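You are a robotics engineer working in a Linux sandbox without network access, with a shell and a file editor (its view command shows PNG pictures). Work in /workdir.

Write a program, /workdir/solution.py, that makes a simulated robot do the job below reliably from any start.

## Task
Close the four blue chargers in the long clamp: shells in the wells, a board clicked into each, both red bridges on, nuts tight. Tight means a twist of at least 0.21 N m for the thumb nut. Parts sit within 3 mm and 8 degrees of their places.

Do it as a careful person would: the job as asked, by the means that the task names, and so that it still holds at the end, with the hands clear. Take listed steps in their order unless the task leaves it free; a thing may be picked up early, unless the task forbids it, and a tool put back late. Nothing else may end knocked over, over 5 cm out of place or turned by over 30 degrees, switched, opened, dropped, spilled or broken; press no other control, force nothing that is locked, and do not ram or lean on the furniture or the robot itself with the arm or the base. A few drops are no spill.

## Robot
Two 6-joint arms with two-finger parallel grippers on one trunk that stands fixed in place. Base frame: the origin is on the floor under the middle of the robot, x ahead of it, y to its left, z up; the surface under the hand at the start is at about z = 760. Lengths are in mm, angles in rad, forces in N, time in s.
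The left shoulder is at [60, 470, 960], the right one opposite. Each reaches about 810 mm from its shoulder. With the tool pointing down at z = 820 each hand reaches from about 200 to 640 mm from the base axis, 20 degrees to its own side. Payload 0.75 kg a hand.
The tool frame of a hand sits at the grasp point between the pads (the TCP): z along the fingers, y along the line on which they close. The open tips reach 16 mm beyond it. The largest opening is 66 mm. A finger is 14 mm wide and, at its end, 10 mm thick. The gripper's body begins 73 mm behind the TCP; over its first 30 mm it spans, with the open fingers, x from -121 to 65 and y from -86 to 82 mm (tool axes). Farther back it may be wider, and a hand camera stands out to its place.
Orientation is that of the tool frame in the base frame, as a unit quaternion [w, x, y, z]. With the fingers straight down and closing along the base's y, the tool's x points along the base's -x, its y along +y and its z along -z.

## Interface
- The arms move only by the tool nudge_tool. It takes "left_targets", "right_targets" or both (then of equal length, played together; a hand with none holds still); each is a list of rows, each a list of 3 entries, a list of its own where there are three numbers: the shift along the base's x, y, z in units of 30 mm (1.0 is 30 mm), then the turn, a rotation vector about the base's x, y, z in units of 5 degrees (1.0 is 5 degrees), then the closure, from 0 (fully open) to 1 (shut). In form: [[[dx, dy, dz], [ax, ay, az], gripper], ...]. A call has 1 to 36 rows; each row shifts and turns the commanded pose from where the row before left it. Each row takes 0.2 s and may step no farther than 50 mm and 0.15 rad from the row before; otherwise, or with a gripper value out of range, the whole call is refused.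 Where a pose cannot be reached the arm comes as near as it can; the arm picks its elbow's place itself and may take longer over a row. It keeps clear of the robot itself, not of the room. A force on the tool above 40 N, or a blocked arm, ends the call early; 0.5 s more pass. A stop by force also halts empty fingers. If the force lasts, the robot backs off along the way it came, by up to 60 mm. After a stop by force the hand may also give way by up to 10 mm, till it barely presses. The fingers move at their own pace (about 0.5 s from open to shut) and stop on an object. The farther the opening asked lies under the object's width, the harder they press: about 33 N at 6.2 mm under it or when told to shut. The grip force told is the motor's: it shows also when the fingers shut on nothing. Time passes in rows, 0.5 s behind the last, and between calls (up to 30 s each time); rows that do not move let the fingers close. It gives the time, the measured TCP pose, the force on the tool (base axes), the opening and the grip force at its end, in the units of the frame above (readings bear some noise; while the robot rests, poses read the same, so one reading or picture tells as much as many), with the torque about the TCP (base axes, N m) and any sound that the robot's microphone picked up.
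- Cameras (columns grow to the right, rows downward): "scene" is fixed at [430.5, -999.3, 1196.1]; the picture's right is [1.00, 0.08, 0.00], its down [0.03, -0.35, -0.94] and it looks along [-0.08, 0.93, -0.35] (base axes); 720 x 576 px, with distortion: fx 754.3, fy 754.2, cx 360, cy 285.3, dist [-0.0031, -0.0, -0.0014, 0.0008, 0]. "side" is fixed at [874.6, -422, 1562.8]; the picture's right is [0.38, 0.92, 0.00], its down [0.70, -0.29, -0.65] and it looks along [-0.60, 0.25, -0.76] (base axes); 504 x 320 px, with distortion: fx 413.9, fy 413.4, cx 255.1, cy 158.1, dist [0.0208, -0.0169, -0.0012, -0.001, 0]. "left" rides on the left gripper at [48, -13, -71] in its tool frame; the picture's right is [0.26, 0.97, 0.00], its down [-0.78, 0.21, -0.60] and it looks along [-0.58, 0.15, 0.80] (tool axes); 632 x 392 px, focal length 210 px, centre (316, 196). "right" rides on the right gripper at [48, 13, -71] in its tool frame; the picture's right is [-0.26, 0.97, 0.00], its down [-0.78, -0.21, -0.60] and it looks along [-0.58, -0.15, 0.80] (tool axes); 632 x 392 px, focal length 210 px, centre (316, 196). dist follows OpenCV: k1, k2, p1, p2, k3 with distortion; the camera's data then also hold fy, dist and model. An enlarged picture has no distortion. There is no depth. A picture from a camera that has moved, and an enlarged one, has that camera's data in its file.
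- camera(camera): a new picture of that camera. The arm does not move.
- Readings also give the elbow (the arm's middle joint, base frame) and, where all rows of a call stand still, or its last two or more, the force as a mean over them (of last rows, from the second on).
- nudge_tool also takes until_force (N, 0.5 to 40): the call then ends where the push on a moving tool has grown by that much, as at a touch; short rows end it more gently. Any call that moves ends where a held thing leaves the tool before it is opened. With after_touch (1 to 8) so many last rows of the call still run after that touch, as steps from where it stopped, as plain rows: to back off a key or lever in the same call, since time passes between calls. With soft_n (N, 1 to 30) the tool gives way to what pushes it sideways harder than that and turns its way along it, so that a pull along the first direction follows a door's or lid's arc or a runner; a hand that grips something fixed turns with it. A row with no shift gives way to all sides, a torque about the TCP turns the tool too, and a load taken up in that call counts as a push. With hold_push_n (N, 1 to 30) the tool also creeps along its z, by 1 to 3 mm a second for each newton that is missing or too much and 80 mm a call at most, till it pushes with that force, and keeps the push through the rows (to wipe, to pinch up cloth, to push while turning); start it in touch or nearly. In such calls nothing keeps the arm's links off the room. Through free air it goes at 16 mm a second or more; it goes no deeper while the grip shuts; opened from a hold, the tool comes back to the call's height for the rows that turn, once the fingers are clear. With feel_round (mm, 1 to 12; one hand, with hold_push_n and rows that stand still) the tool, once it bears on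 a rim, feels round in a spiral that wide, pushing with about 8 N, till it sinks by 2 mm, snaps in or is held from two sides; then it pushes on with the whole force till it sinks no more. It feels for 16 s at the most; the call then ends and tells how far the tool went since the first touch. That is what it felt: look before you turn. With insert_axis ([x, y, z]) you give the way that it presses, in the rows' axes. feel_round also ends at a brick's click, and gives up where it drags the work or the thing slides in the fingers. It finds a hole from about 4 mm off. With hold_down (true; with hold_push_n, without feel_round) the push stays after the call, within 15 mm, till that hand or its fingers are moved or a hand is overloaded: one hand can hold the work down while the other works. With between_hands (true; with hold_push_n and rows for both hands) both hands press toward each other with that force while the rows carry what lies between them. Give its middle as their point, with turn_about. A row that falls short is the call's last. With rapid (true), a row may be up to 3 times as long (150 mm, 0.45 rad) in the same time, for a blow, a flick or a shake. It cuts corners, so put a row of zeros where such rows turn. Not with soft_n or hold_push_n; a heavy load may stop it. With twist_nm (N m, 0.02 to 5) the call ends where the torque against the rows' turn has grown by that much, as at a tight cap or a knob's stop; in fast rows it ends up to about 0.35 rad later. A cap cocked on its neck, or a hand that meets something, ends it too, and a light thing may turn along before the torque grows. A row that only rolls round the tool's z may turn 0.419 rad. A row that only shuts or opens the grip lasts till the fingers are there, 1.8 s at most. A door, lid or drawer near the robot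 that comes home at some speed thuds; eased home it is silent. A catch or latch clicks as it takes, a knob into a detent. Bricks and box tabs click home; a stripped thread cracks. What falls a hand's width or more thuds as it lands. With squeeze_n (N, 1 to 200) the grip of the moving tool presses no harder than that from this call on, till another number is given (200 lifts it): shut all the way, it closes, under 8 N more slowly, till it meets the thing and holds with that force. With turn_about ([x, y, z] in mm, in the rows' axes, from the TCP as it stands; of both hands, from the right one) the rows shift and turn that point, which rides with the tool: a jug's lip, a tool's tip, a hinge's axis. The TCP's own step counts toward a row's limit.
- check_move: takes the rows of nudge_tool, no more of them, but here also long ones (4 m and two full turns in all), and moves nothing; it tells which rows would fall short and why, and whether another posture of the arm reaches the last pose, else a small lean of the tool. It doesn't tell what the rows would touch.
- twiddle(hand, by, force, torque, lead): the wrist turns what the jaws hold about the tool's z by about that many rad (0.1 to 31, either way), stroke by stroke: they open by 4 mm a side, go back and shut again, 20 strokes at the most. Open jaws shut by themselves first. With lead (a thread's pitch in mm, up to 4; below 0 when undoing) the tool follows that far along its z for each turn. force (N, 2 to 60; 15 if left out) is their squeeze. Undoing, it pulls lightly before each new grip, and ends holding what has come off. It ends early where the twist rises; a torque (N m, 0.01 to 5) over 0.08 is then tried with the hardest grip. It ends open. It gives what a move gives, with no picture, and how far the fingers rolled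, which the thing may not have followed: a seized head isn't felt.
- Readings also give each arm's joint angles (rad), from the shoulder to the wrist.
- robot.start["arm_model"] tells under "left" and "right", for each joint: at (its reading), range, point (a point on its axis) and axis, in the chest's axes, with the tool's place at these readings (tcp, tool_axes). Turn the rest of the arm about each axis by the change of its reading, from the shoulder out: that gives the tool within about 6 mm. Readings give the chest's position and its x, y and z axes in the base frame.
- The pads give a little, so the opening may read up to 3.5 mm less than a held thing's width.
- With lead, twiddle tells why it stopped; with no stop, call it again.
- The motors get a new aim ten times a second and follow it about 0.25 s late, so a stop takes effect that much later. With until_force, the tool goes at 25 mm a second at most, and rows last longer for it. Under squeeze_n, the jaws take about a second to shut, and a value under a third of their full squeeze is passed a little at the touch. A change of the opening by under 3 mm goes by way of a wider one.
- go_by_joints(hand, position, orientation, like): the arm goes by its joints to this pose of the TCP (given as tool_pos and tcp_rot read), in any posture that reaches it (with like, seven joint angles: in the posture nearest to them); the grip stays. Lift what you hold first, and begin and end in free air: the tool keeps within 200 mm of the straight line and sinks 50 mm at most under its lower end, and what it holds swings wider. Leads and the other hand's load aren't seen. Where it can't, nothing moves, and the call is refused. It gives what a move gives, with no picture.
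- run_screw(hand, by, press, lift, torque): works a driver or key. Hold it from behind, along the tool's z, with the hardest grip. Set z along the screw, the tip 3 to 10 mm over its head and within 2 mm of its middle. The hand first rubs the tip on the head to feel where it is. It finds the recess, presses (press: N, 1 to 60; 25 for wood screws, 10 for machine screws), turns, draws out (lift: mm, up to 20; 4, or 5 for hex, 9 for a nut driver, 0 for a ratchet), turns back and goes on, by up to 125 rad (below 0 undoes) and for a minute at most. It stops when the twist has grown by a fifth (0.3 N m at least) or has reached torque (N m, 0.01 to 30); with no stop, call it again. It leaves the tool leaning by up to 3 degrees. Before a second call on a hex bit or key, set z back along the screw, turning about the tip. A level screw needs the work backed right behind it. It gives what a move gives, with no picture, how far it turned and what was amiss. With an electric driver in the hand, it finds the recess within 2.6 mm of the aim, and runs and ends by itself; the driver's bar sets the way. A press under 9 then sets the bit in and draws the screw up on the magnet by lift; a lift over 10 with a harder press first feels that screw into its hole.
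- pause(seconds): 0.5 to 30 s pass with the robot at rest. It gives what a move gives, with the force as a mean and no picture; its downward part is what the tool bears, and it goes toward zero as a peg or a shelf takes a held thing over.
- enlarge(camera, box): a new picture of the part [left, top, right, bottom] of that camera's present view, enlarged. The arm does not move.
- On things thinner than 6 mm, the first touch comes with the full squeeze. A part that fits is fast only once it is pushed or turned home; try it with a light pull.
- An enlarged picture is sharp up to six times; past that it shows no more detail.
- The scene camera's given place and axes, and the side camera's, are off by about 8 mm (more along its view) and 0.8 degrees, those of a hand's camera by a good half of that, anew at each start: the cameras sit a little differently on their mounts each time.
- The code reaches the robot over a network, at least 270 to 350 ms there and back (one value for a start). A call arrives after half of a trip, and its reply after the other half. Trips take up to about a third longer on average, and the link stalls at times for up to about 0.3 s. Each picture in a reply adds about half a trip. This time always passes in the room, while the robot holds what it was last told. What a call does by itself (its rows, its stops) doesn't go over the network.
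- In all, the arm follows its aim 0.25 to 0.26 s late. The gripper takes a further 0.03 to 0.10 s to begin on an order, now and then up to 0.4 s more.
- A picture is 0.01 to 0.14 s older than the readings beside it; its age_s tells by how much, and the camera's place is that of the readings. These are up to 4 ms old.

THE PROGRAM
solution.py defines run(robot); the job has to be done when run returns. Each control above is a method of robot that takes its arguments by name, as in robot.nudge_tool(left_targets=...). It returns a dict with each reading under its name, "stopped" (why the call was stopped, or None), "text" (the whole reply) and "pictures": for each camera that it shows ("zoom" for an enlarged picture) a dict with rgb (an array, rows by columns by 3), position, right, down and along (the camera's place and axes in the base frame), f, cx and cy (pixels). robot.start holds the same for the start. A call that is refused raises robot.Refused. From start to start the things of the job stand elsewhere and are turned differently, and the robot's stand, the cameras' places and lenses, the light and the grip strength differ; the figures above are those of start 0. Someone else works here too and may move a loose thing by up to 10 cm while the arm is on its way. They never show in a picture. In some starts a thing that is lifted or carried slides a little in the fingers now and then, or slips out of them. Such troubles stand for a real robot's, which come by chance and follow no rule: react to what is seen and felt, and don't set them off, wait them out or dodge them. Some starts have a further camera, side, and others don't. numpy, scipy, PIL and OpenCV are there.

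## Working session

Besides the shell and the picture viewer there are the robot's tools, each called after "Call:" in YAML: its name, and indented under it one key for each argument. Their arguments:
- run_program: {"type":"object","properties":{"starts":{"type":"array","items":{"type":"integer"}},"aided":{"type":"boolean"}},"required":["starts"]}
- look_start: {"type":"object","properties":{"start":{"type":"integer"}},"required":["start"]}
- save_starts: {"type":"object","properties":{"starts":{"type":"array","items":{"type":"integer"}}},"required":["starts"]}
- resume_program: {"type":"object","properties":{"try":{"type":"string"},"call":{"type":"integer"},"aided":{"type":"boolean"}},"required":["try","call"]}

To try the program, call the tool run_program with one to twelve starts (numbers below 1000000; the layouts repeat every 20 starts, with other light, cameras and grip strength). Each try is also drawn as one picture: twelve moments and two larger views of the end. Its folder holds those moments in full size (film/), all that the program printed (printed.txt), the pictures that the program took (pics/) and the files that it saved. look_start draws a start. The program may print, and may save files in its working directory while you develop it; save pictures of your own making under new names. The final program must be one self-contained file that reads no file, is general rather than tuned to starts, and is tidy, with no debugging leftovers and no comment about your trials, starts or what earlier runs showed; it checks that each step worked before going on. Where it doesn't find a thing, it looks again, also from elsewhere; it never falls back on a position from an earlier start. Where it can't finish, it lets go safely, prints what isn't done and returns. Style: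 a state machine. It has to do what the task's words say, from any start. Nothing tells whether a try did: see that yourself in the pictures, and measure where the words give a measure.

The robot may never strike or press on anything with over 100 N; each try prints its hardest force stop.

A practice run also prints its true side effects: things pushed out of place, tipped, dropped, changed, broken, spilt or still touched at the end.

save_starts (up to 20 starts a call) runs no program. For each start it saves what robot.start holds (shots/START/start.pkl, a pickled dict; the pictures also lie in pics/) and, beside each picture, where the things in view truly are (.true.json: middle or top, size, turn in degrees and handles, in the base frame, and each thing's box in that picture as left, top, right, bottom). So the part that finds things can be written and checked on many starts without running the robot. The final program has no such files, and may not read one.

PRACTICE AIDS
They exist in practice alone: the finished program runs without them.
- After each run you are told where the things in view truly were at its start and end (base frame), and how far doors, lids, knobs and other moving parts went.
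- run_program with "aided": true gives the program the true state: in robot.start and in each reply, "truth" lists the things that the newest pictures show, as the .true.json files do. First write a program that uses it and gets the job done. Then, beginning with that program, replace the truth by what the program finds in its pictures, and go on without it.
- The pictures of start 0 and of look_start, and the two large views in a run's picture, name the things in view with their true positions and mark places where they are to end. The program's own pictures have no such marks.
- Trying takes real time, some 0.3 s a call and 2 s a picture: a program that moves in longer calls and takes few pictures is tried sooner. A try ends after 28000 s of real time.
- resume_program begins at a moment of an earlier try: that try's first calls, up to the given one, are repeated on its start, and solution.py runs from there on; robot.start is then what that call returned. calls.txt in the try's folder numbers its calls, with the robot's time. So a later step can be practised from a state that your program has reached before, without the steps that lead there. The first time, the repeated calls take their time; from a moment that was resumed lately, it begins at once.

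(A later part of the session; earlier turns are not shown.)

Call:
run_program:
  starts: [1228,1223,1238]

```text
start 1228: the program ran to its end; ended at 1569 s after 865 calls; force stops 0; side effects: none; picture: runs/051_start1228/film.png
truly, at the start (base frame, mm): blue shell middle [364.0, 72.0, 793.0], turned -102.0 degrees; blue shell middle [352.0, 13.0, 793.0], turned -102.0 degrees; blue shell middle [340.0, -46.0, 793.0], turned -102.0 degrees; blue shell middle [328.0, -105.0, 793.0], turned -102.0 degrees; red bridge middle [365.0, 189.0, 767.0], turned -24.0 degrees; red bridge middle [501.0, -126.0, 767.0], turned 83.0 degrees; tested board middle [312.0, 82.0, 791.0], turned -101.0 degrees; tested board middle [300.0, 24.0, 791.0], turned -102.0 degrees; tested board middle [287.0, -35.0, 791.0], turned -102.0 degrees; tested board middle [275.0, -94.0, 791.0], turned -102.0 degrees; thumb nut middle [293.0, -226.0, 768.0], turned 105.0 degrees; thumb nut middle [322.0, -390.0, 768.0], turned 15.0 degrees; grey kit tray middle [320.0, -11.0, 774.0], turned -102.0 degrees; tester power button middle [544.0, 75.0, 787.0], slid to -0.0 (shut 0.0, open 3.0); usb test plug middle [503.0, 25.0, 764.0], turned -90.0 degrees; test button middle [544.0, 122.0, 787.0], slid to -0.0 (shut 0.0, open 3.0)
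truly, at the end (base frame, mm): blue shell middle [411.0, -382.0, 792.0], turned -90.0 degrees; blue shell middle [411.0, -308.0, 792.0], turned -90.0 degrees; blue shell middle [410.0, -251.0, 792.0], turned -90.0 degrees; blue shell middle [410.0, -179.0, 792.0], turned -90.0 degrees; red bridge middle [411.0, -344.0, 831.0], turned -90.0 degrees; red bridge middle [410.0, -216.0, 831.0], turned 90.0 degrees; tested board middle [411.0, -382.0, 804.0], turned -91.0 degrees; tested board middle [411.0, -308.0, 804.0], turned -92.0 degrees; tested board middle [410.0, -251.0, 804.0], turned -90.0 degrees; tested board middle [410.0, -179.0, 804.0], turned -90.0 degrees; thumb nut middle [410.0, -215.0, 847.0], turned -34.0 degrees; thumb nut middle [410.0, -345.0, 847.0], turned -156.0 degrees; screw tub middle [490.0, 500.0, 888.0], turned -90.0 degrees; test button middle [544.0, 122.0, 787.0], slid to -0.0 (shut 0.0, open 3.0); grey kit tray middle [321.0, -10.0, 774.0], turned -102.0 degrees
truly, parts that move: tester power button slides from 0 (shut) to 3 (open) mm: -0 at the start, -0 to -0 on the way, -0 at the end; test button slides from 0 (shut) to 3 (open) mm: -0 at the start, -0 to -0 on the way, -0 at the end
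A board popped under the load; the nut was slackened and the board pressed home again.
A board popped under the load; the nut was slackened and the board pressed home again.
Done: the four chargers are closed in the clamp and both nuts are tight.

start 1223: the program crashed; ended at 1755 s after 1008 calls; force stops 0; side effects: bridge is still touched; picture: runs/051_start1223/film.png
truly, at the start (base frame, mm): blue shell middle [404.0, 7.0, 793.0], turned -103.0 degrees; blue shell middle [391.0, -51.0, 793.0], turned -103.0 degrees; blue shell middle [378.0, -110.0, 793.0], turned -103.0 degrees; blue shell middle [365.0, -168.0, 793.0], turned -103.0 degrees; red bridge middle [353.0, 136.0, 767.0], turned -32.0 degrees; red bridge middle [351.0, -371.0, 767.0], turned 82.0 degrees; tested board middle [352.0, 19.0, 791.0], turned -102.0 degrees; tested board middle [339.0, -39.0, 791.0], turned -102.0 degrees; tested board middle [326.0, -98.0, 791.0], turned -102.0 degrees; tested board middle [312.0, -156.0, 791.0], turned -102.0 degrees; thumb nut middle [480.0, -133.0, 768.0], turned 25.0 degrees; thumb nut middle [467.0, -233.0, 768.0], turned 178.0 degrees; grey kit tray middle [358.0, -74.0, 774.0], turned -103.0 degrees; test button middle [544.0, 22.0, 787.0], slid to -0.0 (shut 0.0, open 3.0); fitted charger board middle [591.0, -266.0, 770.0], turned -50.0 degrees; tester power button middle [544.0, -25.0, 787.0], slid to -0.0 (shut 0.0, open 3.0)
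truly, at the end (base frame, mm): blue shell middle [410.0, -481.0, 792.0], turned -90.0 degrees; blue shell middle [411.0, -410.0, 792.0], turned -90.0 degrees; blue shell middle [410.0, -352.0, 792.0], turned -89.0 degrees; blue shell middle [411.0, -279.0, 792.0], turned -90.0 degrees; red bridge middle [411.0, -445.0, 832.0], turned 89.0 degrees; red bridge middle [411.0, -314.0, 831.0], turned -90.0 degrees; tested board middle [410.0, -481.0, 804.0], turned -91.0 degrees; tested board middle [411.0, -410.0, 804.0], turned -90.0 degrees; tested board middle [410.0, -352.0, 804.0], turned -88.0 degrees; tested board middle [411.0, -279.0, 804.0], turned -94.0 degrees; thumb nut middle [410.0, -315.0, 847.0], turned -133.0 degrees; thumb nut middle [410.0, -445.0, 847.0], turned 143.0 degrees; closing jig middle [630.0, -380.0, 781.0], turned -90.0 degrees; screw tub middle [490.0, 400.0, 888.0], turned -90.0 degrees; fitted charger board middle [591.0, -266.0, 770.0], turned -50.0 degrees; charger middle [600.0, -258.0, 770.0], turned -50.0 degrees
truly, parts that move: test button slides from 0 (shut) to 3 (open) mm: -0 at the start, -0 to -0 on the way, -0 at the end; tester power button slides from 0 (shut) to 3 (open) mm: -0 at the start, -0 to -0 on the way, -0 at the end
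Trouble: the shell stopped 13 mm over its seat.
Trouble: the shell stopped 15 mm over its seat.
Trouble: the bridge is not where it was.
Trouble: the right arm was stopped: stopped in row 11 (right hand): the held thing left the tool; the commanded pose is now the measured one.
Trouble: the bridge has slipped out of the fingers.
A board popped under the load; the nut was slackened and the board pressed home again.
A board popped under the load; the nut was slackened and the board pressed home again.
A board popped under the load; the nut was slackened and the board pressed home again.
Traceback (most recent call last):
  File "solution.py", line 1718, in run
    Job(robot).run()
    ~~~~~~~~~~~~~~^^
  File "solution.py", line 1317, in run
    state = state()
  File "solution.py", line 1634, in reclick
    self.press(self.bench.pose(seat) @ shift(z=BRIDGE.height))
    ~~~~~~~~~~^^^^^^^^^^^^^^^^^^^^^^^^^^^^^^^^^^^^^^^^^^^^^^^^
  File "solution.py", line 1548, in press
    hand.rise(20, step=12)
    ~~~~~~~~~^^^^^^^^^^^^^
  File "solution.py", line 284, in rise
    self.steer(np.r_[miss[:2] * 0.6, min(miss[2], step), miss[3:] * 0.45], np.eye(4))
    ~~~~~~~~~~^^^^^^^^^^^^^^^^^^^^^^^^^^^^^^^^^^^^^^^^^^^^^^^^^^^^^^^^^^^^^^^^^^^^^^^
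  File "solution.py", line 255, in steer
    self.play([joints + change / 1000 * part for part in (1 / 3, 2 / 3, 1)])
    ~~~~~~~~~^^^^^^^^^^^^^^^^^^^^^^^^^^^^^^^^^^^^^^^^^^^^^^^^^^^^^^^^^^^^^^^
  File "solution.py", line 235, in play
    self.send(commands, rest, **options)
    ~~~~~~~~~^^^^^^^^^^^^^^^^^^^^^^^^^^^
  File "solution.py", line 212, in send
    reply = self.link.call("nudge_tool", **{f"{self.name}_targets": rows[first:first + 36]}, **options)
  File "solution.py", line 1728, in _guarded
    raise SystemError(f"cut off by the wall clock after {now - _T0:.0f} s")
SystemError: cut off by the wall clock after 2452 s

start 1238: the program crashed; ended at 1744 s after 1008 calls; force stops 0; side effects: bridge is still touched; picture: runs/051_start1238/film.png
truly, at the start (base frame, mm): blue shell middle [417.0, 151.0, 793.0], turned -87.0 degrees; blue shell middle [420.0, 91.0, 793.0], turned -87.0 degrees; blue shell middle [423.0, 31.0, 793.0], turned -87.0 degrees; blue shell middle [426.0, -29.0, 793.0], turned -87.0 degrees; red bridge middle [271.0, 100.0, 767.0], turned 116.0 degrees; red bridge middle [258.0, -128.0, 767.0], turned -111.0 degrees; tested board middle [363.0, 148.0, 791.0], turned -87.0 degrees; tested board middle [366.0, 88.0, 791.0], turned -87.0 degrees; tested board middle [369.0, 28.0, 791.0], turned -87.0 degrees; tested board middle [372.0, -32.0, 791.0], turned -87.0 degrees; thumb nut middle [320.0, -158.0, 768.0], turned 16.0 degrees; thumb nut middle [260.0, -329.0, 768.0], turned -71.0 degrees; grey kit tray middle [394.0, 59.0, 774.0], turned -87.0 degrees; test button middle [544.0, 122.0, 787.0], slid to -0.0 (shut 0.0, open 3.0); tester power button middle [544.0, 75.0, 787.0], slid to -0.0 (shut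 0.0, open 3.0); usb test plug middle [503.0, 25.0, 764.0], turned -90.0 degrees
truly, at the end (base frame, mm): blue shell middle [411.0, -383.0, 792.0], turned -90.0 degrees; blue shell middle [411.0, -308.0, 792.0], turned -91.0 degrees; blue shell middle [410.0, -251.0, 792.0], turned -90.0 degrees; blue shell middle [410.0, -179.0, 792.0], turned -90.0 degrees; red bridge middle [411.0, -344.0, 832.0], turned 90.0 degrees; red bridge middle [411.0, -215.0, 831.0], turned 90.0 degrees; tested board middle [411.0, -383.0, 804.0], turned -90.0 degrees; tested board middle [411.0, -308.0, 804.0], turned -91.0 degrees; tested board middle [410.0, -251.0, 804.0], turned -90.0 degrees; tested board middle [410.0, -179.0, 804.0], turned -89.0 degrees; thumb nut middle [410.0, -215.0, 847.0], turned -142.0 degrees; thumb nut middle [410.0, -345.0, 847.0], turned -109.0 degrees; closing jig middle [630.0, -280.0, 781.0], turned -90.0 degrees; fitted charger board middle [591.0, -166.0, 770.0], turned -50.0 degrees; charger middle [600.0, -158.0, 770.0], turned -50.0 degrees; fitted charger board middle [567.0, -64.0, 770.0], turned -105.0 degrees
truly, parts that move: test button slides from 0 (shut) to 3 (open) mm: -0 at the start, -0 to -0 on the way, -0 at the end; tester power button slides from 0 (shut) to 3 (open) mm: -0 at the start, -0 to -0 on the way, -0 at the end
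Trouble: the shell stopped 7 mm over its seat.
Trouble: the shell stopped 9 mm over its seat.
Trouble: the shell stopped 10 mm over its seat.
Trouble: the shell stopped 9 mm over its seat.
Trouble: the shell stopped 17 mm over its seat.
Trouble: the board stopped 15 mm over its seat.
Trouble: the fingers sank too far down the board.
Trouble: the board stopped 35 mm over its seat.
Trouble: the right arm was stopped: stopped in row 11 (right hand): the held thing left the tool; the commanded pose is now the measured one.
Trouble: the bridge has slipped out of the fingers.
Traceback (most recent call last):
  File "solution.py", line 1718, in run
    Job(robot).run()
    ~~~~~~~~~~~~~~^^
  File "solution.py", line 1317, in run
    state = state()
  File "solution.py", line 1634, in reclick
    self.press(self.bench.pose(seat) @ shift(z=BRIDGE.height))
    ~~~~~~~~~~^^^^^^^^^^^^^^^^^^^^^^^^^^^^^^^^^^^^^^^^^^^^^^^^
  File "solution.py", line 1548, in press
    hand.rise(20, step=12)
    ~~~~~~~~~^^^^^^^^^^^^^
  File "solution.py", line 284, in rise
    self.steer(np.r_[miss[:2] * 0.6, min(miss[2], step), miss[3:] * 0.45], np.eye(4))
    ~~~~~~~~~~^^^^^^^^^^^^^^^^^^^^^^^^^^^^^^^^^^^^^^^^^^^^^^^^^^^^^^^^^^^^^^^^^^^^^^^
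  File "solution.py", line 255, in steer
    self.play([joints + change / 1000 * part for part in (1 / 3, 2 / 3, 1)])
    ~~~~~~~~~^^^^^^^^^^^^^^^^^^^^^^^^^^^^^^^^^^^^^^^^^^^^^^^^^^^^^^^^^^^^^^^
  File "solution.py", line 235, in play
    self.send(commands, rest, **options)
    ~~~~~~~~~^^^^^^^^^^^^^^^^^^^^^^^^^^^
  File "solution.py", line 212, in send
    reply = self.link.call("nudge_tool", **{f"{self.name}_targets": rows[first:first + 36]}, **options)
  File "solution.py", line 1728, in _guarded
    raise SystemError(f"cut off by the wall clock after {now - _T0:.0f} s")
SystemError: cut off by the wall clock after 2451 s
```

```bash
cd /workdir; cp old/final_051.py solution.py; python3 -m py_compile solution.py && grep -c "_guarded\|_time" solution.py; tail -3 solution.py
```

```text
0

def run(robot):
    Job(robot).run()
```

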